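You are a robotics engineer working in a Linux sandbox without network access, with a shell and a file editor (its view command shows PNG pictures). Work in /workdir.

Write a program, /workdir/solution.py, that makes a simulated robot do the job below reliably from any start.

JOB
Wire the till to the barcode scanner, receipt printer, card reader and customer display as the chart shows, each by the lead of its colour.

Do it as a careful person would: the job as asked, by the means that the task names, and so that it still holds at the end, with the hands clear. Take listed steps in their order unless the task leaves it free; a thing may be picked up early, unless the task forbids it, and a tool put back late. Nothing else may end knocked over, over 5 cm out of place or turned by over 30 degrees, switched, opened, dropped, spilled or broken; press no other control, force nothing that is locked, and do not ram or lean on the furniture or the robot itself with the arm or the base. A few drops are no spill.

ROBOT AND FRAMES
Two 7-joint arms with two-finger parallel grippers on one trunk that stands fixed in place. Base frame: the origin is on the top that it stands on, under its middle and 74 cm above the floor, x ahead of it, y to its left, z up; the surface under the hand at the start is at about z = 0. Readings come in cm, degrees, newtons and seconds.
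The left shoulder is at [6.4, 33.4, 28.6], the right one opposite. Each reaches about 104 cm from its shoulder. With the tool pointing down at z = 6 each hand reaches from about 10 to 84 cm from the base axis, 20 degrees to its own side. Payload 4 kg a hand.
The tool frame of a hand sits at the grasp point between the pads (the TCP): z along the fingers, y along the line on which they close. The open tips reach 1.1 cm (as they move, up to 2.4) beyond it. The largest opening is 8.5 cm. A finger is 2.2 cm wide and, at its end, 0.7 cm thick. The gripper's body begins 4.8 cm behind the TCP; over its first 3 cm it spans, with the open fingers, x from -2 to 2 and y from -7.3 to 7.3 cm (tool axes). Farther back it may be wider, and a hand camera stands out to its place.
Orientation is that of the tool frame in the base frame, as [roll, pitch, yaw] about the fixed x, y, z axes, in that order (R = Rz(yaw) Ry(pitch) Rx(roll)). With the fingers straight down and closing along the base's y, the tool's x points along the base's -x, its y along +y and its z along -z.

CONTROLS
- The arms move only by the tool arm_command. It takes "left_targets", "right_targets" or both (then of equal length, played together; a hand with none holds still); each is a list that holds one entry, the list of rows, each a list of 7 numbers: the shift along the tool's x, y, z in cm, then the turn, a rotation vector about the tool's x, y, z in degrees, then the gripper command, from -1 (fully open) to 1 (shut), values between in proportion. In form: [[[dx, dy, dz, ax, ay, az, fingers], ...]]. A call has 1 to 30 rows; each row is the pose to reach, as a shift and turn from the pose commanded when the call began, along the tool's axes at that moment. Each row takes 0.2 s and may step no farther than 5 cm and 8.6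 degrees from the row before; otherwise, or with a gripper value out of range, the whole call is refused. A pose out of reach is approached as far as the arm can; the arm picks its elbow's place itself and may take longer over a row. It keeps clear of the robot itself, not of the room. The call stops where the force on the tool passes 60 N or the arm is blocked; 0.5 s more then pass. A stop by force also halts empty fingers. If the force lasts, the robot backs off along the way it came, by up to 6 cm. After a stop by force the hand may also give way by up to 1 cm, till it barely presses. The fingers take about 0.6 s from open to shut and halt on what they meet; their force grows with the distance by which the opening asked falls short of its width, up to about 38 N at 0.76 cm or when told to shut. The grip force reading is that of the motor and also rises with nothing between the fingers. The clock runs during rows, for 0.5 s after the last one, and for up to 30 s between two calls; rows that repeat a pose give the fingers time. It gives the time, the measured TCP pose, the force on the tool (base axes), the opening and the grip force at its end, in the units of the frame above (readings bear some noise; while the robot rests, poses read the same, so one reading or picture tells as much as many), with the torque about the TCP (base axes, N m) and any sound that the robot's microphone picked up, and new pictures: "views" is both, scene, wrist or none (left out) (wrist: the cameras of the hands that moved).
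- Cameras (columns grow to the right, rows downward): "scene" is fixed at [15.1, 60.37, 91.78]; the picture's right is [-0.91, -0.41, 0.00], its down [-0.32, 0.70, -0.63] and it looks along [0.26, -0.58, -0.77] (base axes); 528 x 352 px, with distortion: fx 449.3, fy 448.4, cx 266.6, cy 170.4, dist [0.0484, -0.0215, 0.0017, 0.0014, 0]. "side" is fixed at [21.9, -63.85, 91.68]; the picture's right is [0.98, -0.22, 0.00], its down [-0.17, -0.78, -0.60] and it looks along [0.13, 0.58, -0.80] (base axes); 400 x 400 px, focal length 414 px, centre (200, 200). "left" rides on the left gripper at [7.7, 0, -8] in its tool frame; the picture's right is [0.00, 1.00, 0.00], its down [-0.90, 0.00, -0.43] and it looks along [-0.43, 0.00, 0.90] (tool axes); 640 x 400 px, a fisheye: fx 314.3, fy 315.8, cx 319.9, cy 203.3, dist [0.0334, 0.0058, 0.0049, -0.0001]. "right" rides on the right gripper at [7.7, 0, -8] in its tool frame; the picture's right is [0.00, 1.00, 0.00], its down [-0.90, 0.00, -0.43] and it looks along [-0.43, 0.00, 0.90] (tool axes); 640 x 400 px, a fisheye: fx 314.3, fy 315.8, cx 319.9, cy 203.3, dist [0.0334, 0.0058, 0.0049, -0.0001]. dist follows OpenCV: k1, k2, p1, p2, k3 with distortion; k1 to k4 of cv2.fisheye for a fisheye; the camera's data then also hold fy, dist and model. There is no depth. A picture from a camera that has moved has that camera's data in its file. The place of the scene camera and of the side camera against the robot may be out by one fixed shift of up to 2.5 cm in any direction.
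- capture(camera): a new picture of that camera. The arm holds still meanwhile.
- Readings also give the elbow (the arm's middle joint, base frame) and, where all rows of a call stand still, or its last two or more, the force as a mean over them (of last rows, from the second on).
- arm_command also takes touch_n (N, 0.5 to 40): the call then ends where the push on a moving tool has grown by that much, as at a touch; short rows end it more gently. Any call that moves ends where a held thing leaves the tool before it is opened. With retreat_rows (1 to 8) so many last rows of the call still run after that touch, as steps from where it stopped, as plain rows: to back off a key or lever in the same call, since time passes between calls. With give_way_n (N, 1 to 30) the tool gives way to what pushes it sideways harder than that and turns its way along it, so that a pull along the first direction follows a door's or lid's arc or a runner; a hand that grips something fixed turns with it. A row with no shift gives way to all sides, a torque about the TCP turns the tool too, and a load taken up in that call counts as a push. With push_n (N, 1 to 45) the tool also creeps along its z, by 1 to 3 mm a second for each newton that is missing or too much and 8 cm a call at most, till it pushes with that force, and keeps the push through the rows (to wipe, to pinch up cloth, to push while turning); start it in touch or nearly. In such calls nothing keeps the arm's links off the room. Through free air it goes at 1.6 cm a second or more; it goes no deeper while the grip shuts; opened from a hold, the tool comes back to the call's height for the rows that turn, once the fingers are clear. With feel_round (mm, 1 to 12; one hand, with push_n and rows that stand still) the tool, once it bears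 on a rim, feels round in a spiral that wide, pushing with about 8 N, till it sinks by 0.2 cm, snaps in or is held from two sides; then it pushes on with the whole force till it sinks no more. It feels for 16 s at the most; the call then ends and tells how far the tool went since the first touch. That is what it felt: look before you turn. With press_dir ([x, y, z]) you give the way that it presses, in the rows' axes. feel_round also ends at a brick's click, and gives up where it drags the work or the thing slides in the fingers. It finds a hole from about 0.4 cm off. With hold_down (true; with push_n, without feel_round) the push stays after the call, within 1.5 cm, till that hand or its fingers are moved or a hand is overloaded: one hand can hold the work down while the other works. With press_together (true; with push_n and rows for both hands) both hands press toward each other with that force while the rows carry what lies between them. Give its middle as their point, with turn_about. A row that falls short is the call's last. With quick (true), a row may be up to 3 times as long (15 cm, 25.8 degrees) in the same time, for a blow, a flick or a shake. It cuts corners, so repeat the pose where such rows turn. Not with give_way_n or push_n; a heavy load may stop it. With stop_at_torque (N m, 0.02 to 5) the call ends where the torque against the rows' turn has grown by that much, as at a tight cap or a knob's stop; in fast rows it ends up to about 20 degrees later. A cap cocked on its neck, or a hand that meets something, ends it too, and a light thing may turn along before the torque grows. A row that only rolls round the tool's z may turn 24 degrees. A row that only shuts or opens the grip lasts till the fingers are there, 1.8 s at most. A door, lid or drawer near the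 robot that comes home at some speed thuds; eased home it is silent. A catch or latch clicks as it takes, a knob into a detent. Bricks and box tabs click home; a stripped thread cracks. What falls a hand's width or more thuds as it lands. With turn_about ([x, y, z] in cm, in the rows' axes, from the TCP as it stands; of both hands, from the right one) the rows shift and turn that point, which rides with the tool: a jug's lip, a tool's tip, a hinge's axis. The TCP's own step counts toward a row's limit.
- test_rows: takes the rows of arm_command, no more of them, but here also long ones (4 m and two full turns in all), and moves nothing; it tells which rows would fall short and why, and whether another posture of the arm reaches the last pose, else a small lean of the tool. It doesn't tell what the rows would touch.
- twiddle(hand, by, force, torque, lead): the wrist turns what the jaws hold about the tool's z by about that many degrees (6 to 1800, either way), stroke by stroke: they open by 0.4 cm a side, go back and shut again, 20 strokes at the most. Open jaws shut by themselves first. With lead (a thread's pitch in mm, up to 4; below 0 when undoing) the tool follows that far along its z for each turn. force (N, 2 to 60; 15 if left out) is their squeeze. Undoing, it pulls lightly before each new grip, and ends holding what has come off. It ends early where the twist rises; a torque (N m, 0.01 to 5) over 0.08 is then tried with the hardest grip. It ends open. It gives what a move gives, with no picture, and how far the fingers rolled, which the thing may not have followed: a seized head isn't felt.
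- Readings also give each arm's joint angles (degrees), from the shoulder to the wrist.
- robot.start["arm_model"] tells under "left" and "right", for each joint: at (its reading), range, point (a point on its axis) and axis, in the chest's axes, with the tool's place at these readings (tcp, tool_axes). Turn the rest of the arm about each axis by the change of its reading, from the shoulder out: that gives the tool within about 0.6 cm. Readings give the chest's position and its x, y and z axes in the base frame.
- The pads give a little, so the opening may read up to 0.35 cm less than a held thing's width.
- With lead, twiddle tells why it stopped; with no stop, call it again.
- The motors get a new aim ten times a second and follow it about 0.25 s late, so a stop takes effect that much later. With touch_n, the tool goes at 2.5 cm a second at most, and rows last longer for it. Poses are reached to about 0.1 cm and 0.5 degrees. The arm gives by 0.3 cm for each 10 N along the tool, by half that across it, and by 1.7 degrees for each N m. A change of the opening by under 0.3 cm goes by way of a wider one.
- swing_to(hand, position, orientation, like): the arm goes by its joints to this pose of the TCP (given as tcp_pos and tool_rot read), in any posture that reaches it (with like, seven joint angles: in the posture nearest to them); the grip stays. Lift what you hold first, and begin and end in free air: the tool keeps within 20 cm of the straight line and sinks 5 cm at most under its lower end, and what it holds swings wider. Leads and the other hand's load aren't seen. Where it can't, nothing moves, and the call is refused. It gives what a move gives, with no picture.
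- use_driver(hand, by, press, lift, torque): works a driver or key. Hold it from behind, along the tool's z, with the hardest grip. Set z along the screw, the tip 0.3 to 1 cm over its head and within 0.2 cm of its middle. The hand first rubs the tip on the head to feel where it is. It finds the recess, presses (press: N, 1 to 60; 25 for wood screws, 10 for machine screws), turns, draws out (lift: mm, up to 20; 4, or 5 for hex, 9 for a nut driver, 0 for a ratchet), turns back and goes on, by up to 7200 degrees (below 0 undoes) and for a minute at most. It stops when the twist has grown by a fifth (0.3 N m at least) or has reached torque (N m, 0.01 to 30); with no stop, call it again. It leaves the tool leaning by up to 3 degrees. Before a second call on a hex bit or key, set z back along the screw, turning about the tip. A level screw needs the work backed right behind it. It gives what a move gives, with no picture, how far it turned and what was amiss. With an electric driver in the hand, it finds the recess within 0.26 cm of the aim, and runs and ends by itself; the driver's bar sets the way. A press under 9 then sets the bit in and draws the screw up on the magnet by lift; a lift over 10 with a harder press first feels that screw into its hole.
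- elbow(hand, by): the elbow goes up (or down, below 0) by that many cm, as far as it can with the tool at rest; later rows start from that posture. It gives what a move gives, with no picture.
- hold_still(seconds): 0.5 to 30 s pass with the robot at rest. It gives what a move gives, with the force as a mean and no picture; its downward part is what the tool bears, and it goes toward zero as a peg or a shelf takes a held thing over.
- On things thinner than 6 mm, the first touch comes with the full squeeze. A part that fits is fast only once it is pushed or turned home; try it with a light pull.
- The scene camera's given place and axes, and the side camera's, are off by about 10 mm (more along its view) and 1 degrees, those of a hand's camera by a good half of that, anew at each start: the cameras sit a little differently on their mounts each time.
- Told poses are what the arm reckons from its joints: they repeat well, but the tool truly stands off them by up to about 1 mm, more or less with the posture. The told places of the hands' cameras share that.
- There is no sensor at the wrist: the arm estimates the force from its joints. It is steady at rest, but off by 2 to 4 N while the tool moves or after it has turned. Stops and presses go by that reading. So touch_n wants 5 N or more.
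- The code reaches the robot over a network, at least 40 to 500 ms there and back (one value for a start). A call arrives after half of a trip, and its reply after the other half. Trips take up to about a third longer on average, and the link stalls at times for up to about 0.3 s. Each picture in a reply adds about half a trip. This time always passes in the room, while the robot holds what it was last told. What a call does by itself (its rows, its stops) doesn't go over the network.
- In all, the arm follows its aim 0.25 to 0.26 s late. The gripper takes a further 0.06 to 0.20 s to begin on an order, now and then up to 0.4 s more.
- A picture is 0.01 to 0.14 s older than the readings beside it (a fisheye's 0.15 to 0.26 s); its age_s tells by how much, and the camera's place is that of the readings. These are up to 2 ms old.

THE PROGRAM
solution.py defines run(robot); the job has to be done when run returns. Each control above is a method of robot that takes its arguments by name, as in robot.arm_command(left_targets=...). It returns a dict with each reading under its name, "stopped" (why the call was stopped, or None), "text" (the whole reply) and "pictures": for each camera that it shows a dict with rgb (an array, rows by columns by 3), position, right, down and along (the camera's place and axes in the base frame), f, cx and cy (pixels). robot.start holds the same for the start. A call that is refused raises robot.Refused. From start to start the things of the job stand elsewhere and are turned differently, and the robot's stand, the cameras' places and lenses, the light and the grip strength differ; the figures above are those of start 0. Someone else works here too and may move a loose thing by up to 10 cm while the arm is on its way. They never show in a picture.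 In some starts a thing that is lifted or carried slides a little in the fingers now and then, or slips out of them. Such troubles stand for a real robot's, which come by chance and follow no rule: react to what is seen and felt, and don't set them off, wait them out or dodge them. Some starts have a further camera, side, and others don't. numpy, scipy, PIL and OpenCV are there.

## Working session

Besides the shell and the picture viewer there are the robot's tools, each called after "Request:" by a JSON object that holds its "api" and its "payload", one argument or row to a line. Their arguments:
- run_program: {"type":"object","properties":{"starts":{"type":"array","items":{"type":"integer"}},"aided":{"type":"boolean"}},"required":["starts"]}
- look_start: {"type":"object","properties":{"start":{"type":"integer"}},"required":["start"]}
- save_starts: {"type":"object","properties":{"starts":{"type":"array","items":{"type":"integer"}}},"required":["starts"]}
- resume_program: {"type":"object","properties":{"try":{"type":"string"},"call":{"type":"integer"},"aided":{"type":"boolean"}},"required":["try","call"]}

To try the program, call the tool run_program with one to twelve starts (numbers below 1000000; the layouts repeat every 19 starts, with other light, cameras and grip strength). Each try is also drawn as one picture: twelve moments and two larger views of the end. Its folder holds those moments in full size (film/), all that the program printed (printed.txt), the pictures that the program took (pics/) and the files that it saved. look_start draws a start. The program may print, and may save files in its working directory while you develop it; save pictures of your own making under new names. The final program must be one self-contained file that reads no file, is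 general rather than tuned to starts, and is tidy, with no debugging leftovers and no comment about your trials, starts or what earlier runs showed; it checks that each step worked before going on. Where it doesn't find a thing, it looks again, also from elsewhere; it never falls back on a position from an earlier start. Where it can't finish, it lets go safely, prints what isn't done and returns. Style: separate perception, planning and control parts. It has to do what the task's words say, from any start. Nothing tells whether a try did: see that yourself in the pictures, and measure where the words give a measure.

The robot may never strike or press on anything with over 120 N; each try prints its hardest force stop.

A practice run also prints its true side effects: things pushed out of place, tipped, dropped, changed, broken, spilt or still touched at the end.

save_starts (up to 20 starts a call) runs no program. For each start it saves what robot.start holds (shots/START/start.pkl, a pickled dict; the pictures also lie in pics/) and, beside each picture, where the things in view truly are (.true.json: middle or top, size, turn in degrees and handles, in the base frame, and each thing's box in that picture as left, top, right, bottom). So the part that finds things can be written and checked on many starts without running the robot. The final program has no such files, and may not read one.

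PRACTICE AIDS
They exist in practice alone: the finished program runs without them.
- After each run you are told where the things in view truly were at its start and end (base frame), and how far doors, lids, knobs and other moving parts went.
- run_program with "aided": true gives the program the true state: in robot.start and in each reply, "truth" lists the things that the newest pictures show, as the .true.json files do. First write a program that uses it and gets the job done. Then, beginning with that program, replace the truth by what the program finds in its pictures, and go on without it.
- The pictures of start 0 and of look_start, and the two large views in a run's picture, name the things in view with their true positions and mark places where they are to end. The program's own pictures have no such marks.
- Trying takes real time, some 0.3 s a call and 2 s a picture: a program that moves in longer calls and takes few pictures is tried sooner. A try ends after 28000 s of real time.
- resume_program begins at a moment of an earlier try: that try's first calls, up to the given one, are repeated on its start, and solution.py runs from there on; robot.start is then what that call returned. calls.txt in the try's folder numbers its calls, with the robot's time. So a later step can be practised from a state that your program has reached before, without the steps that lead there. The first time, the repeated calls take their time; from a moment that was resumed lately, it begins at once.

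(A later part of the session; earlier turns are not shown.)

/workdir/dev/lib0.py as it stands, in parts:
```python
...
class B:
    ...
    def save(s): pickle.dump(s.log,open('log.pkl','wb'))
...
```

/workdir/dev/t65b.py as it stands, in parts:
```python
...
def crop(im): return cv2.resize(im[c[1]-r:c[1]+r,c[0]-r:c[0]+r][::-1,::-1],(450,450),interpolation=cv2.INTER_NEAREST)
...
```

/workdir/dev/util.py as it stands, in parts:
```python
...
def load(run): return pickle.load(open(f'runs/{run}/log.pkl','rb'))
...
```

View /tmp/ends032_0.png

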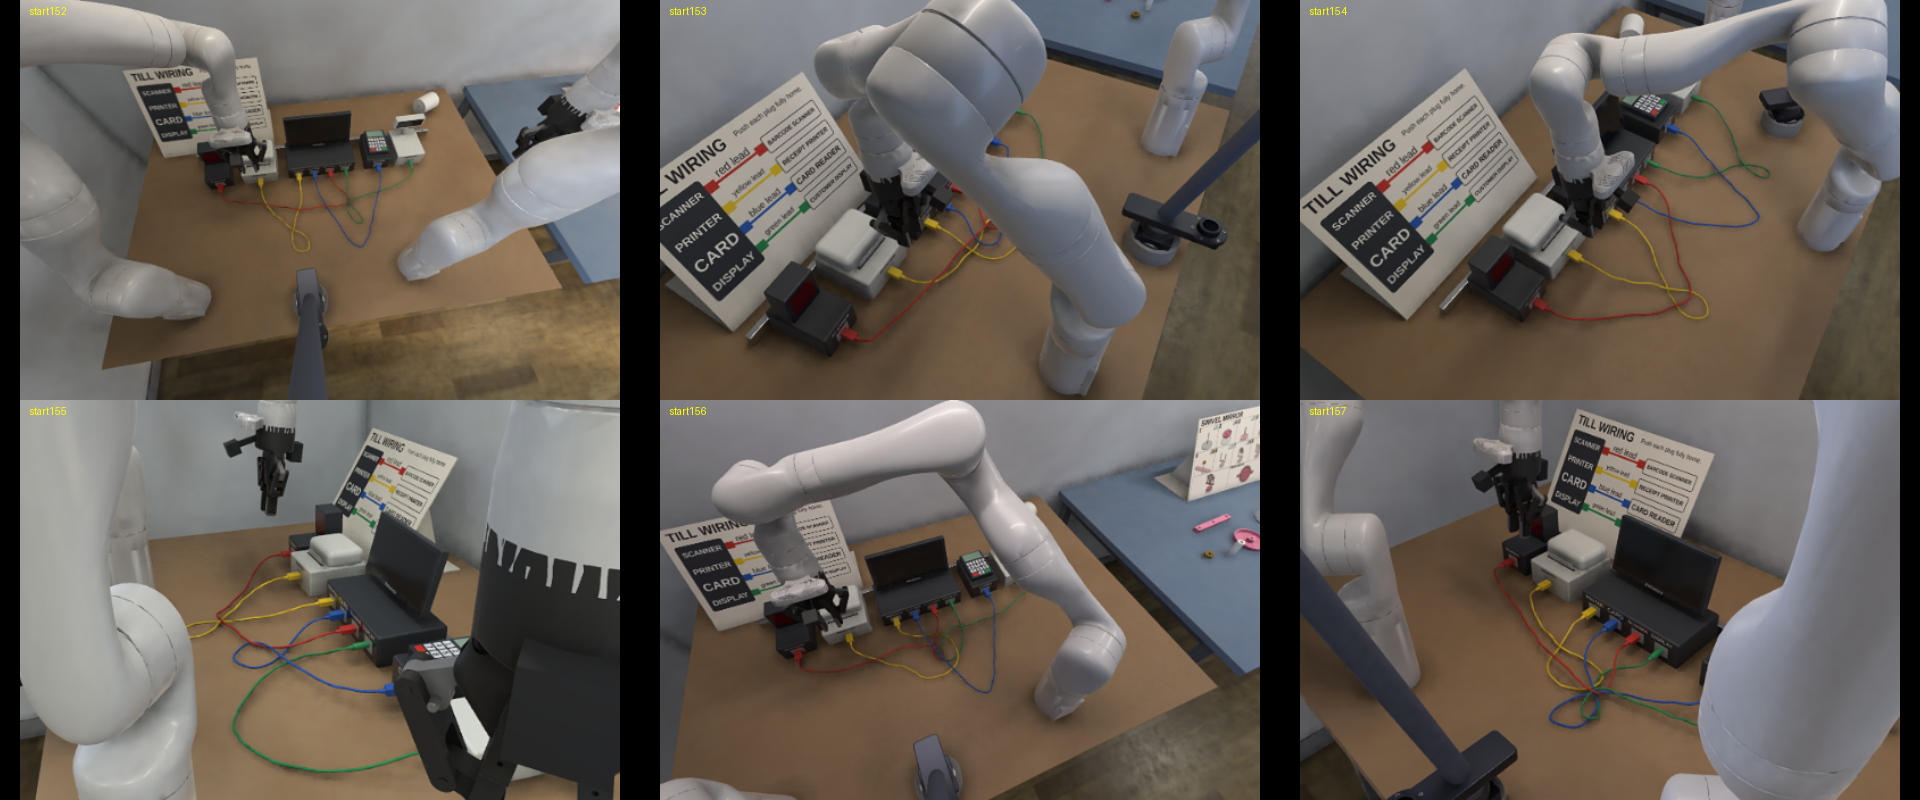

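View /tmp/ends032_1.png

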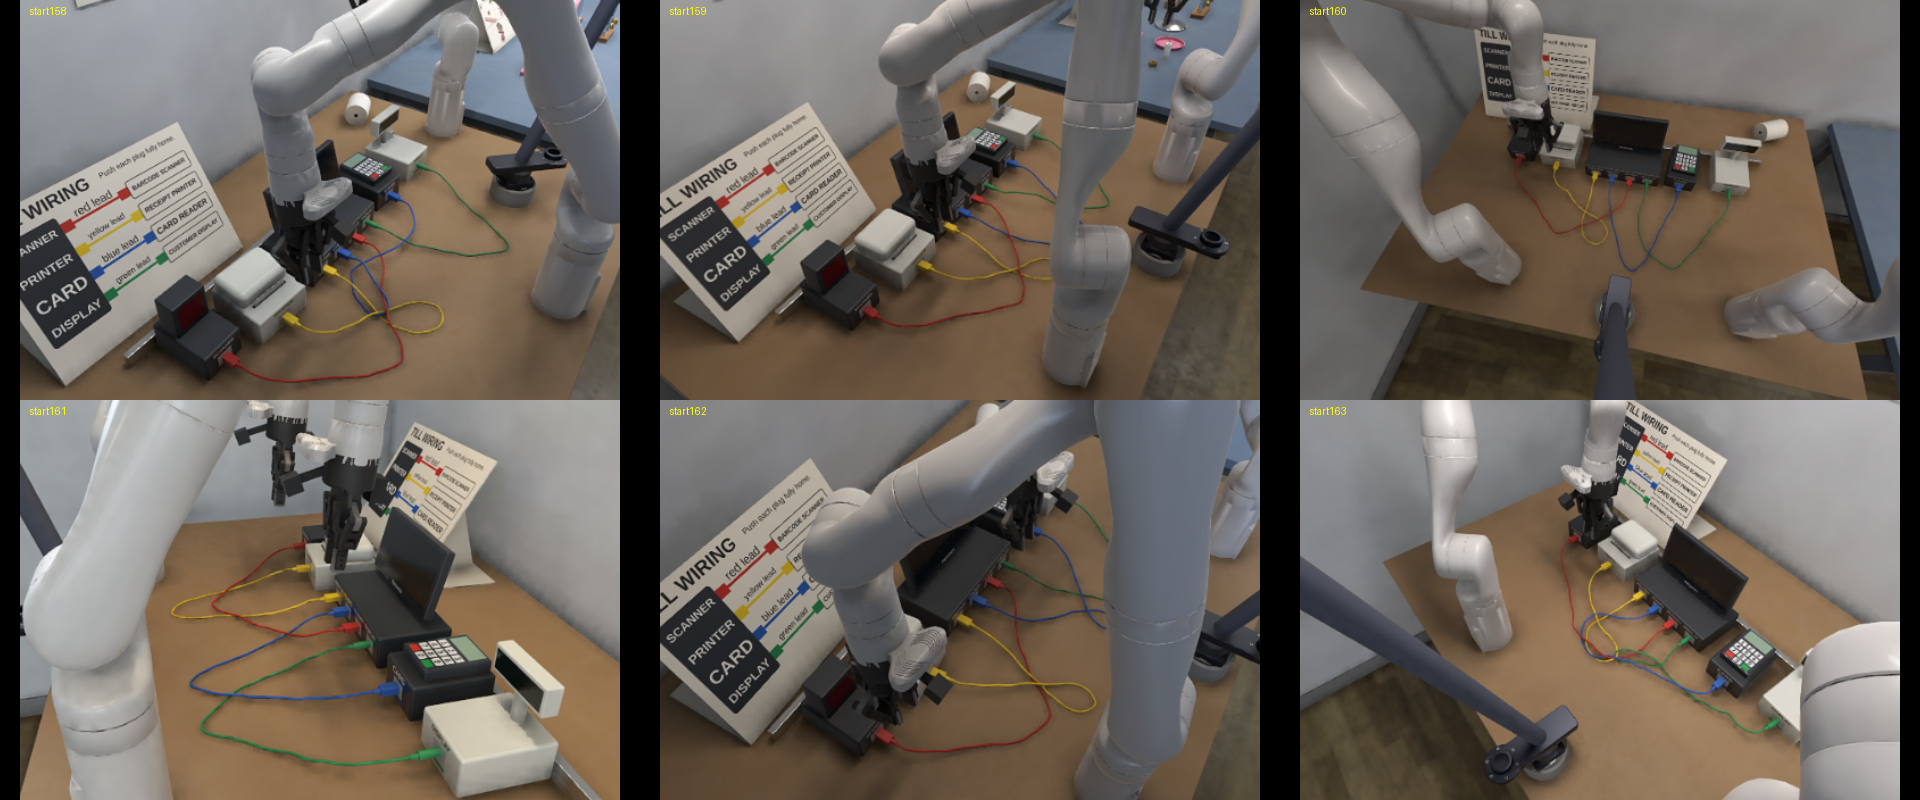

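Request:
{"api": "run_program", "payload": {
  "starts": [164,165,166,167,168,169,170,171,172,173,174,175]
}}

```text
start 164: the program ran to its end; ended at 745 s after 297 calls; force stops 0; side effects: none; picture: runs/033_start164/film.png
truly, at the start (base frame, cm): red lead middle [26.0, -14.8, 0.3]; red plug middle [27.3, 1.9, 0.6], turned 4.0 degrees; red plug middle [22.5, 1.6, 0.6], turned 4.0 degrees; yellow lead middle [37.7, -15.8, 0.3]; yellow plug middle [40.5, 0.8, 0.6], turned -9.0 degrees; yellow plug middle [35.8, 0.8, 0.6], turned -1.0 degrees; blue lead middle [34.8, 25.4, 0.3]; blue plug middle [28.3, 9.7, 0.7], turned 149.0 degrees; blue plug middle [24.2, 12.2, 0.7], turned 149.0 degrees; green lead middle [31.4, 39.7, 0.3]; green plug middle [39.0, 24.6, 0.7], turned -158.0 degrees; green plug middle [34.1, 23.1, 0.6], turned -163.0 degrees; card reader middle [47.3, -10.6, 4.0], turned -84.0 degrees; barcode scanner middle [47.3, 45.0, 6.6], turned -90.0 degrees; receipt printer middle [49.5, 32.5, 4.7], turned -90.0 degrees; customer display middle [49.5, -24.5, 7.3], turned -90.0 degrees
truly, at the end (base frame, cm): red lead middle [28.1, 25.6, 1.1]; red plug middle [41.6, 7.1, 2.8], turned -90.0 degrees; red plug middle [41.2, 45.1, 2.8], turned -90.0 degrees; yellow lead middle [26.2, 25.2, 1.1]; yellow plug middle [41.7, 32.5, 2.8], turned -90.0 degrees; yellow plug middle [41.6, 18.7, 2.8], turned -90.0 degrees; blue lead middle [26.1, 2.2, 0.9]; blue plug middle [41.8, 12.9, 2.8], turned -90.0 degrees; blue plug middle [41.4, -11.2, 2.8], turned -84.0 degrees; green lead middle [27.8, -11.5, 1.0]; green plug middle [41.6, -24.6, 2.8], turned -90.0 degrees; green plug middle [41.6, 1.3, 2.7], turned -90.0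 degrees; receipt printer middle [49.6, 32.5, 4.7], turned -90.0 degrees; barcode scanner middle [49.2, 45.1, 6.6], turned -90.0 degrees; till middle [49.6, 10.0, 9.7], turned -90.0 degrees; wiring chart middle [71.0, 46.1, 13.3], turned -88.0 degrees
All four leads are plugged in at both ends.

start 165: the program ran to its end; ended at 2204 s after 898 calls; force stops 1, the hardest at 60 N; side effects: none; picture: runs/033_start165/film.png
truly, at the start (base frame, cm): red lead middle [28.2, -11.0, 0.3]; red plug middle [24.1, 5.3, 0.6], turned 22.0 degrees; red plug middle [19.7, 3.5, 0.6], turned 22.0 degrees; yellow lead middle [42.3, -8.7, 4.0]; yellow plug middle [37.7, 5.3, 0.6], turned 32.0 degrees; yellow plug middle [33.7, 2.8, 0.6], turned 32.0 degrees; blue lead middle [23.3, 36.0, 0.3]; blue plug middle [25.7, 19.2, 0.7], turned -180.0 degrees; blue plug middle [20.9, 19.2, 0.7], turned -180.0 degrees; green lead middle [37.3, 35.1, 0.3]; green plug middle [37.5, 17.9, 0.6], turned 152.0 degrees; green plug middle [33.2, 20.2, 0.6], turned 152.0 degrees; receipt printer middle [49.5, 32.5, 4.7], turned -90.0 degrees; card reader middle [49.5, -11.0, 4.0], turned -90.0 degrees; barcode scanner middle [46.4, 46.7, 6.6], turned -89.0 degrees; customer display middle [46.2, -23.8, 7.3], turned -84.0 degrees
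truly, at the end (base frame, cm): red lead middle [31.8, 26.8, 0.9]; red plug middle [41.7, 46.8, 2.8], turned -90.0 degrees; red plug middle [41.6, 7.1, 2.8], turned -90.0 degrees; yellow lead middle [35.0, 17.5, 2.6]; yellow plug middle [41.7, 32.5, 2.8], turned 90.0 degrees; yellow plug middle [41.7, 18.7, 2.8], turned -90.0 degrees; blue lead middle [26.0, 1.6, 1.1]; blue plug middle [41.8, 12.9, 2.8], turned -90.0 degrees; blue plug middle [41.8, -11.0, 2.8], turned -90.0 degrees; green lead middle [35.7, -0.9, 1.8]; green plug middle [41.6, -22.8, 2.8], turned -92.0 degrees; green plug middle [41.6, 1.3, 2.7], turned -90.0 degrees; receipt printer middle [49.6, 32.5, 4.7], turned -90.0 degrees; barcode scanner middle [49.6, 46.8, 6.6], turned -90.0 degrees; till middle [49.6, 10.0, 9.7], turned -90.0 degrees; wiring chart middle [69.7, 42.6, 13.3], turned -93.0 degrees
Starting over from a fresh look: the fingers don't hold the green plug by its sides.
Starting over from a fresh look: the right fingers were stopped as they shut.
Not done: the green lead isn't seen to be home in the device

start 166: the program ran to its end; ended at 880 s after 339 calls; force stops 0; side effects: none; picture: runs/033_start166/film.png
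truly, at the start (base frame, cm): red lead middle [18.0, -1.5, 0.3]; red plug middle [24.2, 14.1, 0.6], turned -14.0 degrees; red plug middle [19.6, 15.2, 0.6], turned -14.0 degrees; yellow lead middle [22.7, 11.2, 0.6]; yellow plug middle [36.5, 20.3, 0.6], turned -48.0 degrees; yellow plug middle [33.3, 23.9, 0.6], turned -48.0 degrees; blue lead middle [62.6, 44.8, 0.4]; blue plug middle [49.4, 34.2, 0.7], turned 122.0 degrees; blue plug middle [46.8, 38.3, 0.7], turned 121.0 degrees; green lead middle [56.5, 34.5, 0.3]; green plug middle [44.0, 23.0, 0.6], turned 126.0 degrees; green plug middle [41.6, 27.2, 0.6], turned 125.0 degrees; till middle [49.1, 7.4, 9.7], turned -135.0 degrees; card reader middle [32.1, -5.2, 4.0], turned -150.0 degrees; customer display middle [24.7, -17.0, 7.3], turned -135.0 degrees; barcode scanner middle [71.3, 32.8, 6.6], turned -134.0 degrees
truly, at the end (base frame, cm): red lead middle [43.5, 33.1, 1.1]; red plug middle [41.6, 10.9, 2.8], turned -136.0 degrees; red plug middle [66.4, 37.7, 2.8], turned -134.0 degrees; yellow lead middle [41.4, 34.5, 1.0]; yellow plug middle [49.7, 19.2, 2.8], turned -135.0 degrees; yellow plug middle [57.5, 29.1, 2.7], turned -136.0 degrees; blue lead middle [28.6, 19.9, 1.1]; blue plug middle [28.4, 1.2, 2.8], turned -150.0 degrees; blue plug middle [45.7, 14.9, 2.9], turned -135.0 degrees; green lead middle [19.3, 10.1, 0.9]; green plug middle [37.4, 6.8, 2.8], turned -135.0 degrees; green plug middle [19.2, -11.4, 2.8], turned -135.0 degrees; receipt printer middle [63.0, 23.3, 4.7], turned -137.0 degrees; barcode scanner middle [72.1, 32.2, 6.6], turned -134.0 degrees; till roll middle [29.0, -43.1, 3.3], turned -110.0 degrees; till middle [49.2, 7.3, 9.7], turned -135.0 degrees
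Starting over from a fresh look: the left fingers came down on something.
Starting over from a fresh look: the left fingers came down on something.
Starting over from a fresh look: the left fingers came down on something.
All four leads are plugged in at both ends.

start 167: the program ran to its end; ended at 880 s after 395 calls; force stops 0; side effects: none; picture: runs/033_start167/film.png
truly, at the start (base frame, cm): red lead middle [17.9, -10.7, 0.3]; red plug middle [27.2, 3.3, 0.6], turned -26.0 degrees; red plug middle [22.9, 5.3, 0.6], turned -26.0 degrees; yellow lead middle [37.6, -6.3, 0.3]; yellow plug middle [38.2, 10.9, 0.6], turned 23.0 degrees; yellow plug middle [33.8, 9.0, 0.6], turned 23.0 degrees; blue lead middle [17.1, 35.3, 0.3]; blue plug middle [24.6, 20.0, 0.7], turned -162.0 degrees; blue plug middle [20.0, 18.5, 0.7], turned -162.0 degrees; green lead middle [29.7, 36.0, 0.3]; green plug middle [35.1, 20.1, 0.6], turned -169.0 degrees; green plug middle [30.4, 19.2, 0.6], turned -169.0 degrees; card reader middle [49.5, -11.0, 4.0], turned -90.0 degrees; receipt printer middle [47.4, 32.1, 4.7], turned -87.0 degrees; barcode scanner middle [49.5, 46.0, 6.6], turned -90.0 degrees; customer display middle [46.8, -23.8, 7.3], turned -95.0 degrees
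truly, at the end (base frame, cm): red lead middle [27.4, 24.0, 1.2]; red plug middle [41.6, 7.0, 2.8], turned -90.0 degrees; red plug middle [41.0, 43.2, 2.9], turned -80.0 degrees; yellow lead middle [27.3, 19.7, 1.1]; yellow plug middle [39.5, 31.7, 2.8], turned -87.0 degrees; yellow plug middle [41.6, 18.7, 2.8], turned -90.0 degrees; blue lead middle [29.9, 5.0, 1.5]; blue plug middle [41.8, -11.0, 2.8], turned -90.0 degrees; blue plug middle [41.8, 12.9, 2.8], turned -90.0 degrees; green lead middle [26.0, -9.6, 0.9]; green plug middle [41.6, 1.2, 2.8], turned -90.0 degrees; green plug middle [41.3, -23.5, 2.8], turned -95.0 degrees; receipt printer middle [47.4, 32.1, 4.7], turned -87.0 degrees; barcode scanner middle [48.9, 44.7, 6.6], turned -78.0 degrees; till middle [49.5, 10.0, 9.7], turned -90.0 degrees; wiring chart middle [70.0, 37.3, 13.3], turned -87.0 degrees
Starting over from a fresh look: the fingers don't hold the red plug by its sides.
All four leads are plugged in at both ends.

start 168: the program ran to its end; ended at 774 s after 333 calls; force stops 0; side effects: none; picture: runs/033_start168/film.png
truly, at the start (base frame, cm): red lead middle [11.4, -8.4, 0.3]; red plug middle [22.9, 3.8, 0.6], turned -35.0 degrees; red plug middle [19.0, 6.6, 0.6], turned -35.0 degrees; yellow lead middle [26.5, -5.6, 0.3]; yellow plug middle [32.0, 10.3, 0.6], turned -11.0 degrees; yellow plug middle [27.3, 11.2, 0.6], turned -11.0 degrees; blue lead middle [30.5, 33.6, 0.3]; blue plug middle [24.0, 17.9, 0.7], turned 149.0 degrees; blue plug middle [19.8, 20.4, 0.7], turned 149.0 degrees; green lead middle [35.6, 39.9, 0.4]; green plug middle [35.9, 23.0, 0.6], turned 167.0 degrees; green plug middle [31.1, 24.1, 0.6], turned 167.0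 degrees; receipt printer middle [46.1, 30.8, 4.7], turned -88.0 degrees; card reader middle [46.0, -9.7, 4.0], turned -89.0 degrees; barcode scanner middle [47.3, 43.4, 6.6], turned -89.0 degrees; till middle [49.5, 10.0, 9.7], turned -90.0 degrees
truly, at the end (base frame, cm): red lead middle [27.7, 24.7, 1.0]; red plug middle [41.6, 7.1, 2.7], turned -91.0 degrees; red plug middle [41.5, 43.3, 2.7], turned -86.0 degrees; yellow lead middle [28.8, 16.7, 1.1]; yellow plug middle [38.6, 30.4, 2.8], turned -84.0 degrees; yellow plug middle [41.7, 18.7, 2.8], turned -90.0 degrees; blue lead middle [28.9, 5.1, 1.4]; blue plug middle [41.8, 12.9, 2.8], turned -90.0 degrees; blue plug middle [41.8, -9.7, 2.8], turned 91.0 degrees; green lead middle [32.7, -3.9, 1.4]; green plug middle [41.2, -23.8, 2.8], turned 95.0 degrees; green plug middle [41.6, 1.3, 2.8], turned -90.0 degrees; receipt printer middle [46.6, 30.9, 4.7], turned -88.0 degrees; barcode scanner middle [49.6, 43.5, 6.6], turned -90.0 degrees; till middle [49.6, 10.0, 9.7], turned -90.0 degrees; wiring chart middle [70.2, 35.9, 13.3], turned -93.0 degrees
Starting over from a fresh look: the blue plug no longer lies on its side.
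All four leads are plugged in at both ends.

start 169: the program ran to its end; ended at 823 s after 361 calls; force stops 0; side effects: none; picture: runs/033_start169/film.png
truly, at the start (base frame, cm): red lead middle [11.9, -5.3, 0.3]; red plug middle [24.1, 6.3, 0.6], turned -38.0 degrees; red plug middle [20.3, 9.3, 0.6], turned -38.0 degrees; yellow lead middle [36.1, -7.1, 0.3]; yellow plug middle [38.5, 9.8, 0.6], turned 7.0 degrees; yellow plug middle [33.7, 9.2, 0.6], turned 7.0 degrees; blue lead middle [20.4, 45.4, 0.3]; blue plug middle [28.6, 30.6, 0.7], turned -159.0 degrees; blue plug middle [24.1, 28.9, 0.7], turned -159.0 degrees; green lead middle [34.3, 39.6, 0.3]; green plug middle [35.0, 22.8, 0.6], turned 174.0 degrees; green plug middle [30.2, 23.2, 0.6], turned 174.0 degrees; receipt printer middle [47.2, 32.8, 4.7], turned -88.0 degrees; barcode scanner middle [46.6, 46.6, 6.6], turned -83.0 degrees; card reader middle [47.0, -10.0, 4.0], turned -81.0 degrees; till middle [49.5, 10.0, 9.7], turned -90.0 degrees
truly, at the end (base frame, cm): red lead middle [28.3, 25.9, 1.3]; red plug middle [41.6, 7.1, 2.8], turned -90.0 degrees; red plug middle [41.2, 46.0, 2.9], turned -82.0 degrees; yellow lead middle [27.6, 19.8, 1.1]; yellow plug middle [39.2, 32.6, 2.8], turned -88.0 degrees; yellow plug middle [41.6, 18.7, 2.8], turned -90.0 degrees; blue lead middle [29.3, 3.6, 1.1]; blue plug middle [41.3, -10.7, 2.8], turned -82.0 degrees; blue plug middle [41.8, 12.9, 2.8], turned -90.0 degrees; green lead middle [28.0, -10.9, 1.0]; green plug middle [41.7, -24.5, 2.8], turned -90.0 degrees; green plug middle [41.7, 1.3, 2.8], turned -90.0 degrees; receipt printer middle [47.2, 32.8, 4.7], turned -88.0 degrees; barcode scanner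 middle [49.2, 47.0, 6.6], turned -83.0 degrees; till middle [49.6, 10.0, 9.7], turned -90.0 degrees; wiring chart middle [70.2, 41.4, 13.3], turned -88.0 degrees
Starting over from a fresh look: the red lead is caught.
All four leads are plugged in at both ends.

start 170: the program ran to its end; ended at 760 s after 356 calls; force stops 0; side effects: none; picture: runs/033_start170/film.png
truly, at the start (base frame, cm): red lead middle [28.9, -8.1, 0.3]; red plug middle [28.1, 8.7, 0.6], turned 11.0 degrees; red plug middle [23.4, 7.8, 0.6], turned 11.0 degrees; yellow lead middle [39.5, -8.7, 3.1]; yellow plug middle [37.1, 6.6, 0.6], turned 14.0 degrees; yellow plug middle [32.5, 5.5, 0.6], turned 14.0 degrees; blue lead middle [22.7, 34.2, 0.3]; blue plug middle [24.5, 17.3, 0.7], turned 178.0 degrees; blue plug middle [19.7, 17.5, 0.7], turned 178.0 degrees; green lead middle [36.1, 33.8, 0.3]; green plug middle [35.2, 16.7, 0.6], turned 153.0 degrees; green plug middle [30.9, 18.8, 0.6], turned 153.0 degrees; receipt printer middle [49.5, 32.5, 4.7], turned -90.0 degrees; card reader middle [45.9, -10.9, 4.0], turned -84.0 degrees; barcode scanner middle [49.5, 46.0, 6.6], turned -90.0 degrees; till middle [49.5, 10.0, 9.7], turned -90.0 degrees
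truly, at the end (base frame, cm): red lead middle [28.5, 26.4, 0.9]; red plug middle [41.6, 7.1, 2.8], turned -90.0 degrees; red plug middle [41.7, 46.0, 2.8], turned -90.0 degrees; yellow lead middle [27.6, 25.1, 2.7]; yellow plug middle [41.6, 32.5, 2.8], turned -90.0 degrees; yellow plug middle [41.6, 18.7, 2.8], turned -90.0 degrees; blue lead middle [25.9, 1.3, 1.1]; blue plug middle [41.8, 12.9, 2.8], turned -90.0 degrees; blue plug middle [41.5, -11.1, 2.8], turned -85.0 degrees; green lead middle [26.1, -10.6, 0.8]; green plug middle [41.7, 1.3, 2.8], turned -90.0 degrees; green plug middle [41.0, -25.4, 2.8], turned -88.0 degrees; receipt printer middle [49.5, 32.5, 4.7], turned -90.0 degrees; barcode scanner middle [49.6, 46.0, 6.6], turned -90.0 degrees; till middle [49.6, 10.0, 9.7], turned -90.0 degrees; wiring chart middle [69.8, 45.9, 13.3], turned -86.0 degrees
All four leads are plugged in at both ends.

start 171: the program ran to its end; ended at 748 s after 331 calls; force stops 0; side effects: none; picture: runs/033_start171/film.png
truly, at the start (base frame, cm): red lead middle [18.8, -37.7, 0.3]; red plug middle [24.9, -22.0, 0.6], turned -13.0 degrees; red plug middle [20.3, -20.9, 0.6], turned -13.0 degrees; yellow lead middle [37.0, -30.5, 0.3]; yellow plug middle [36.2, -13.3, 0.6], turned 31.0 degrees; yellow plug middle [32.1, -15.8, 0.6], turned 31.0 degrees; blue lead middle [21.3, 19.3, 0.3]; blue plug middle [27.4, 3.4, 0.7], turned -167.0 degrees; blue plug middle [22.7, 2.4, 0.7], turned -167.0 degrees; green lead middle [32.0, 12.2, 0.3]; green plug middle [37.2, -3.9, 0.6], turned -170.0 degrees; green plug middle [32.5, -4.7, 0.6], turned -170.0 degrees; receipt printer middle [49.5, 12.5, 4.7], turned -90.0 degrees;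 customer display middle [47.0, -43.8, 7.3], turned -89.0 degrees; card reader middle [47.0, -31.4, 4.0], turned -93.0 degrees; barcode scanner middle [46.7, 26.8, 6.6], turned -85.0 degrees
truly, at the end (base frame, cm): red lead middle [29.3, 3.2, 1.6]; red plug middle [41.3, 26.4, 2.8], turned -84.0 degrees; red plug middle [41.6, -13.0, 2.8], turned -90.0 degrees; yellow lead middle [29.2, -0.2, 1.0]; yellow plug middle [41.6, 12.4, 2.8], turned -89.0 degrees; yellow plug middle [41.6, -1.4, 2.8], turned -91.0 degrees; blue lead middle [29.9, -11.5, 1.2]; blue plug middle [41.8, -7.1, 2.8], turned -90.0 degrees; blue plug middle [41.6, -31.3, 2.7], turned -94.0 degrees; green lead middle [28.2, -30.6, 1.0]; green plug middle [41.6, -43.7, 2.8], turned -90.0 degrees; green plug middle [41.7, -18.8, 2.8], turned -90.0 degrees; receipt printer middle [49.6, 12.5, 4.7], turned -90.0 degrees; barcode scanner middle [49.3, 27.1, 6.6], turned -85.0 degrees; till middle [49.6, -10.1, 9.7], turned -90.0 degrees; wiring chart middle [69.9, 28.2, 13.3], turned -88.0 degrees
All four leads are plugged in at both ends.

start 172: the program ran to its end; ended at 726 s after 325 calls; force stops 0; side effects: none; picture: runs/033_start172/film.png
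truly, at the start (base frame, cm): red lead middle [23.4, -23.7, 0.4]; red plug middle [29.3, -8.0, 0.6], turned -13.0 degrees; red plug middle [24.6, -7.0, 0.6], turned -12.0 degrees; yellow lead middle [27.0, -11.1, 0.3]; yellow plug middle [38.2, 1.4, 0.6], turned -33.0 degrees; yellow plug middle [34.2, 4.1, 0.6], turned -33.0 degrees; blue lead middle [26.9, 24.2, 0.3]; blue plug middle [24.0, 7.5, 0.7], turned 164.0 degrees; blue plug middle [19.4, 8.9, 0.7], turned 164.0 degrees; green lead middle [31.0, 35.2, 0.4]; green plug middle [35.0, 18.6, 0.6], turned -175.0 degrees; green plug middle [30.0, 18.7, 0.6], turned -172.0 degrees; receipt printer middle [49.5, 32.5, 4.7], turned -90.0 degrees; card reader middle [49.5, -11.0, 4.0], turned -90.0 degrees; till middle [49.5, 10.0, 9.7], turned -90.0 degrees; barcode scanner middle [46.7, 47.1, 6.6], turned -87.0 degrees
truly, at the end (base frame, cm): red lead middle [29.4, 23.1, 1.0]; red plug middle [41.6, 7.1, 2.8], turned -90.0 degrees; red plug middle [40.2, 46.8, 2.8], turned -87.0 degrees; yellow lead middle [32.1, 17.3, 1.3]; yellow plug middle [41.7, 32.5, 2.8], turned -90.0 degrees; yellow plug middle [41.6, 18.7, 2.7], turned -90.0 degrees; blue lead middle [27.7, 0.8, 1.2]; blue plug middle [41.8, -11.0, 2.8], turned -90.0 degrees; blue plug middle [41.8, 12.9, 2.8], turned -90.0 degrees; green lead middle [28.1, -6.4, 1.0]; green plug middle [41.6, 1.3, 2.8], turned -91.0 degrees; green plug middle [41.7, -24.5, 2.8], turned -90.0 degrees; receipt printer middle [49.6, 32.5, 4.7], turned -90.0 degrees; barcode scanner middle [48.2, 47.2, 6.6], turned -87.0 degrees; till middle [49.6, 10.0, 9.7], turned -90.0 degrees; wiring chart middle [70.0, 34.3, 13.3], turned -93.0 degrees
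All four leads are plugged in at both ends.

start 173: the program ran to its end; ended at 650 s after 270 calls; force stops 0; side effects: none; picture: runs/033_start173/film.png
truly, at the start (base frame, cm): red lead middle [22.3, 12.1, 0.3]; red plug middle [34.0, 24.6, 0.6], turned -17.0 degrees; red plug middle [29.4, 26.0, 0.6], turned -17.0 degrees; yellow lead middle [20.2, -3.8, 0.3]; yellow plug middle [32.9, 7.8, 0.6], turned -23.0 degrees; yellow plug middle [28.5, 9.6, 0.6], turned -23.0 degrees; blue lead middle [52.1, 50.2, 0.3]; blue plug middle [47.5, 33.9, 0.7], turned 157.0 degrees; blue plug middle [43.1, 35.7, 0.7], turned 158.0 degrees; green lead middle [48.4, 38.0, 0.3]; green plug middle [45.5, 21.3, 0.6], turned 163.0 degrees; green plug middle [40.9, 22.9, 0.6], turned 162.0 degrees; card reader middle [34.3, -7.4, 4.0], turned -135.0 degrees; till middle [48.5, 9.1, 9.7], turned -136.0 degrees; customer display middle [24.7, -17.0, 7.3], turned -135.0 degrees; barcode scanner middle [72.3, 33.7, 6.6], turned -135.0 degrees
truly, at the end (base frame, cm): red lead middle [45.5, 35.0, 1.0]; red plug middle [40.9, 12.6, 2.8], turned -135.0 degrees; red plug middle [68.4, 37.8, 2.8], turned -135.0 degrees; yellow lead middle [44.3, 36.7, 1.1]; yellow plug middle [59.4, 29.0, 2.8], turned -135.0 degrees; yellow plug middle [49.0, 20.8, 2.8], turned -135.0 degrees; blue lead middle [26.1, 18.6, 1.0]; blue plug middle [45.1, 16.5, 2.8], turned -135.0 degrees; blue plug middle [28.9, -2.0, 2.8], turned -135.0 degrees; green lead middle [18.1, 8.0, 1.1]; green plug middle [19.2, -11.4, 2.9], turned -136.0 degrees; green plug middle [36.8, 8.4, 2.8], turned -134.0 degrees; receipt printer middle [65.1, 23.3, 4.7], turned -135.0 degrees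; barcode scanner middle [74.0, 32.2, 6.6], turned -135.0 degrees; till roll middle [29.0, -43.1, 3.3], turned -110.0 degrees; till middle [48.5, 9.0, 9.7], turned -135.0 degrees
All four leads are plugged in at both ends.

start 174: the program ran to its end; ended at 923 s after 428 calls; force stops 0; side effects: none; picture: runs/033_start174/film.png
truly, at the start (base frame, cm): red lead middle [27.3, -10.0, 0.3]; red plug middle [29.4, 6.7, 0.6], turned 1.0 degrees; red plug middle [24.6, 6.6, 0.6], turned 1.0 degrees; yellow lead middle [37.4, -18.5, 0.3]; yellow plug middle [40.5, -1.9, 0.6], turned -2.0 degrees; yellow plug middle [35.7, -1.7, 0.6], turned -2.0 degrees; blue lead middle [30.6, 48.5, 0.3]; blue plug middle [35.5, 32.2, 0.7], turned -172.0 degrees; blue plug middle [30.7, 31.5, 0.7], turned -171.0 degrees; green lead middle [39.0, 29.7, 2.9]; green plug middle [35.6, 15.3, 0.6], turned 157.0 degrees; green plug middle [31.2, 17.2, 0.6], turned 157.0 degrees; receipt printer middle [46.9, 33.2, 4.7], turned -87.0 degrees; barcode scanner middle [49.5, 46.0, 6.6], turned -90.0 degrees; card reader middle [47.3, -12.1, 4.0], turned -97.0 degrees; till middle [49.5, 10.0, 9.7], turned -90.0 degrees
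truly, at the end (base frame, cm): red lead middle [28.4, 26.3, 1.2]; red plug middle [41.6, 7.1, 2.8], turned -90.0 degrees; red plug middle [41.7, 46.0, 2.8], turned -90.0 degrees; yellow lead middle [25.0, 23.3, 1.0]; yellow plug middle [38.4, 32.5, 2.8], turned -86.0 degrees; yellow plug middle [41.6, 18.7, 2.8], turned -90.0 degrees; blue lead middle [27.6, 1.8, 1.1]; blue plug middle [41.1, -11.3, 2.8], turned -97.0 degrees; blue plug middle [41.8, 12.9, 2.8], turned -90.0 degrees; green lead middle [27.1, -11.1, 0.9]; green plug middle [41.7, 1.3, 2.8], turned -90.0 degrees; green plug middle [41.4, -25.1, 2.8], turned -93.0 degrees; barcode scanner middle [49.6, 46.0, 6.6], turned -90.0 degrees; receipt printer middle [46.4, 33.0, 4.7], turned -86.0 degrees; wiring chart middle [69.0, 50.0, 13.3], turned -89.0 degrees; till middle [49.6, 10.0, 9.7], turned -90.0 degrees
Starting over from a fresh look: the blue lead is caught.
All four leads are plugged in at both ends.

start 175: the program ran to its end; ended at 1721 s after 615 calls; force stops 0; side effects: none; picture: runs/033_start175/film.png
truly, at the start (base frame, cm): red lead middle [28.3, -47.2, 0.3]; red plug middle [30.7, -30.6, 0.6], turned 0.0 degrees; red plug middle [25.9, -30.6, 0.6], turned 0.0 degrees; yellow lead middle [34.7, -36.8, 0.3]; yellow plug middle [36.7, -20.7, 0.6], turned -8.0 degrees; yellow plug middle [31.9, -20.0, 0.6], turned -8.0 degrees; blue lead middle [30.1, 4.2, 0.3]; blue plug middle [24.5, -11.8, 0.7], turned 153.0 degrees; blue plug middle [20.2, -9.6, 0.7], turned 154.0 degrees; green lead middle [25.3, 6.7, 0.4]; green plug middle [38.7, -4.8, 0.6], turned -132.0 degrees; green plug middle [33.9, -6.5, 0.6], turned -133.0 degrees; receipt printer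 middle [49.5, 12.5, 4.7], turned -90.0 degrees; till middle [49.5, -10.0, 9.7], turned -90.0 degrees; barcode scanner middle [49.5, 26.0, 6.6], turned -90.0 degrees; wiring chart middle [69.6, 26.8, 13.3], turned -90.0 degrees
truly, at the end (base frame, cm): red lead middle [35.3, 2.2, 1.5]; red plug middle [41.6, 26.0, 2.8], turned -89.0 degrees; red plug middle [41.6, -12.8, 2.8], turned -91.0 degrees; yellow lead middle [33.9, -5.8, 1.8]; yellow plug middle [41.6, 12.4, 2.8], turned -89.0 degrees; yellow plug middle [41.6, -1.3, 2.8], turned -90.0 degrees; blue lead middle [26.0, -18.5, 0.9]; blue plug middle [41.8, -7.1, 2.8], turned -90.0 degrees; blue plug middle [41.8, -30.7, 2.8], turned -89.0 degrees; green lead middle [31.4, -25.5, 1.5]; green plug middle [39.0, -46.8, 2.8], turned -85.0 degrees; green plug middle [41.6, -18.7, 2.7], turned -89.0 degrees; receipt printer middle [49.6, 12.5, 4.7], turned -90.0 degrees; barcode scanner middle [49.6, 26.0, 6.6], turned -90.0 degrees; till middle [49.6, -10.0, 9.7], turned -90.0 degrees; wiring chart middle [69.6, 26.8, 13.3], turned -90.0 degrees
Starting over from a fresh look: there is no way to get at the red plug.
Starting over from a fresh look: there is no way to get at the red plug.
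Starting over from a fresh look: there is no way to get at the red plug.
Starting over from a fresh look: there is no way to get at the yellow plug.
Starting over from a fresh look: there is no way to get at the yellow plug.
All four leads are plugged in at both ends.
```

```bash
cd /workdir; ls runs/033_start165/pics | wc -l; ls runs/033_start165/pics | tail -30; tail -5 runs/033_start165/calls.txt; grep -n -v "arm_command$\|swing_to$\|capture$" runs/033_start165/calls.txt | head -20
```

```text
324
889_right.json
889_right.png
892_right.json
892_right.png
894_right.json
894_right.png
901_left.json
901_left.png
913_right.json
913_right.png
915_right.json
915_right.png
920_right.json
920_right.png
922_right.json
922_right.png
929_left.json
929_left.png
942_right.json
942_right.png
953_left.json
953_left.png
955_right.json
955_right.png
958_right.json
958_right.png
960_right.json
960_right.png
966_left.json
966_left.png
894 2196.8 s swing_to
895 2198.8 s swing_to
896 2200.4 s swing_to
897 2202.6 s swing_to
898 2203.7 s arm_command
```

View /workdir/runs/033_start165/film.png

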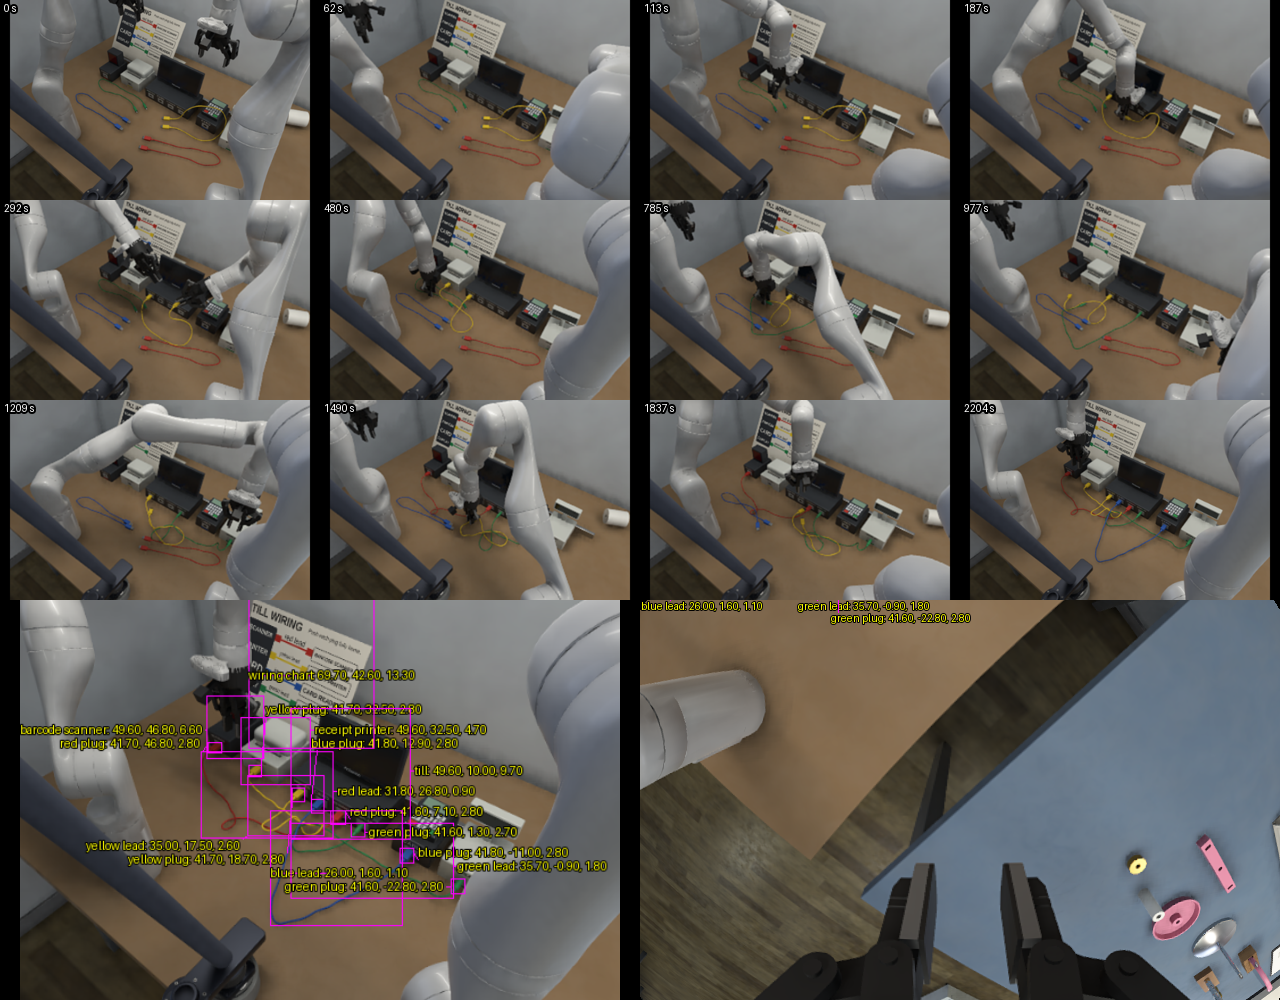

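View /workdir/runs/033_start175/film.png

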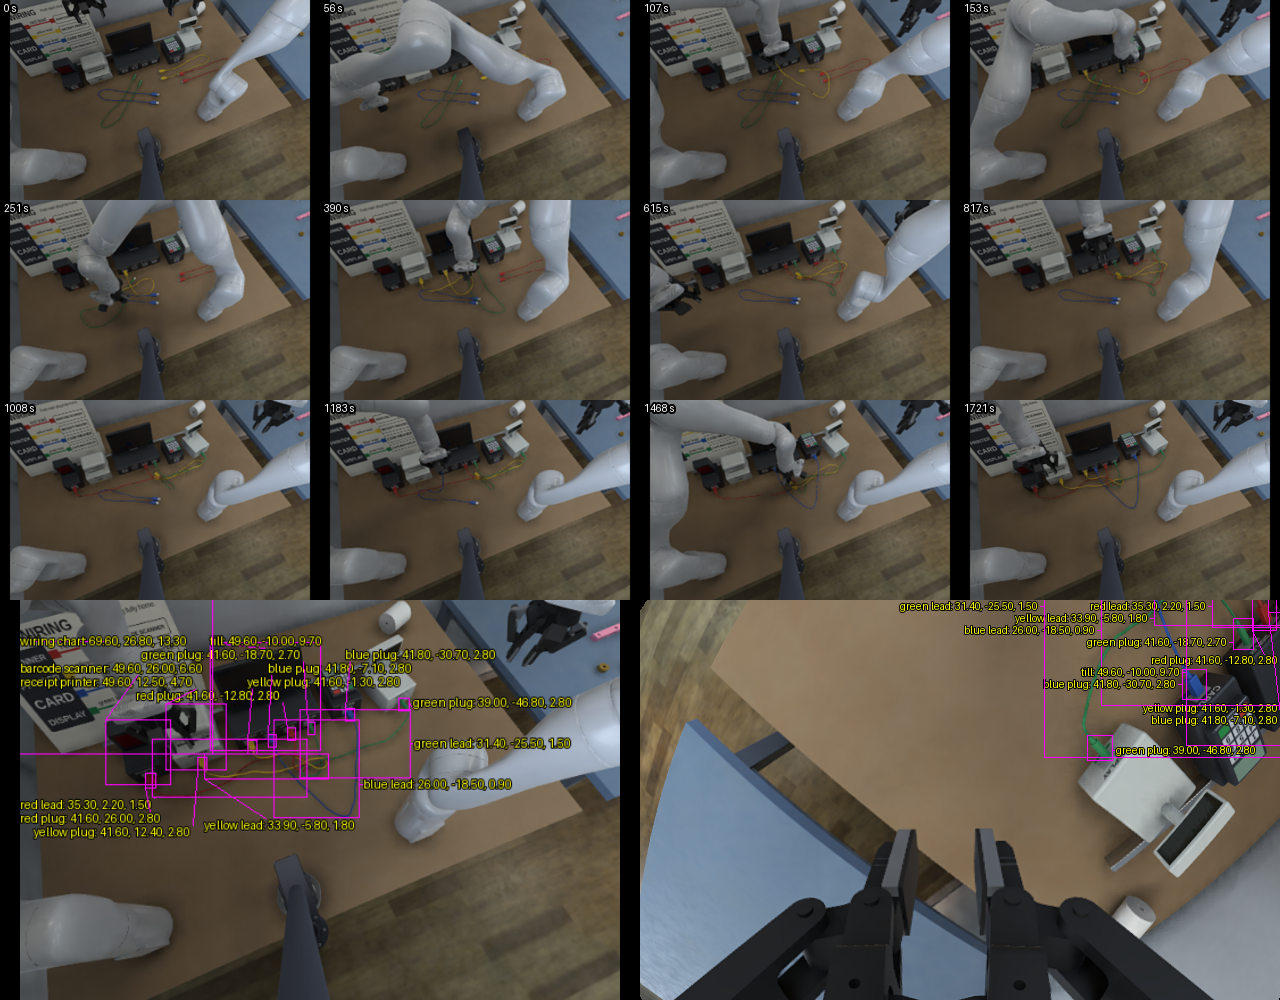

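```bash
cd /workdir; python - <<'E'
from PIL import Image, ImageDraw
import glob, json, numpy as np
def near(run, target, out, n=6):
    L=[]
    for f in sorted(glob.glob(run+'/pics/*.json')):
        if 'scene' in f or 'side' in f or 'true' in f: continue
        c=json.load(open(f))
        p=np.array(c['position']); d=np.array(target)-p
        x,y,z=d@np.array(c['right']),d@np.array(c['down']),d@np.array(c['along'])
        r=np.hypot(x,y); th=np.arctan2(r,z)
        u=c['cx']+c['f']*th*x/r; v=c['cy']+c['f']*th*y/r
        if np.linalg.norm(d)<40 and 30<u<610 and 30<v<370: L.append((f,u,v,np.linalg.norm(d)))
    L=L[-n:]
    M=Image.new('RGB',(480*4,480*((len(L)+3)//4)))
    for i,(f,u,v,dist) in enumerate(L):
        im=Image.open(f[:-5]+'.png').convert('RGB').crop((int(u-60),int(v-60),int(u+60),int(v+60))).resize((480,480),Image.LANCZOS)
        ImageDraw.Draw(im).text((5,5),f.split('/')[-1]+f' {dist:.0f}',fill='red')
        M.paste(im,(480*(i%4),480*(i//4)))
    M.save(out)
near('runs/033_start165',[42.6,-22.8,2.8],'/tmp/g165.png',8)
near('runs/033_start175',[40,-46.8,2.8],'/tmp/g175.png',4)
E
```

```text
(no output)
```

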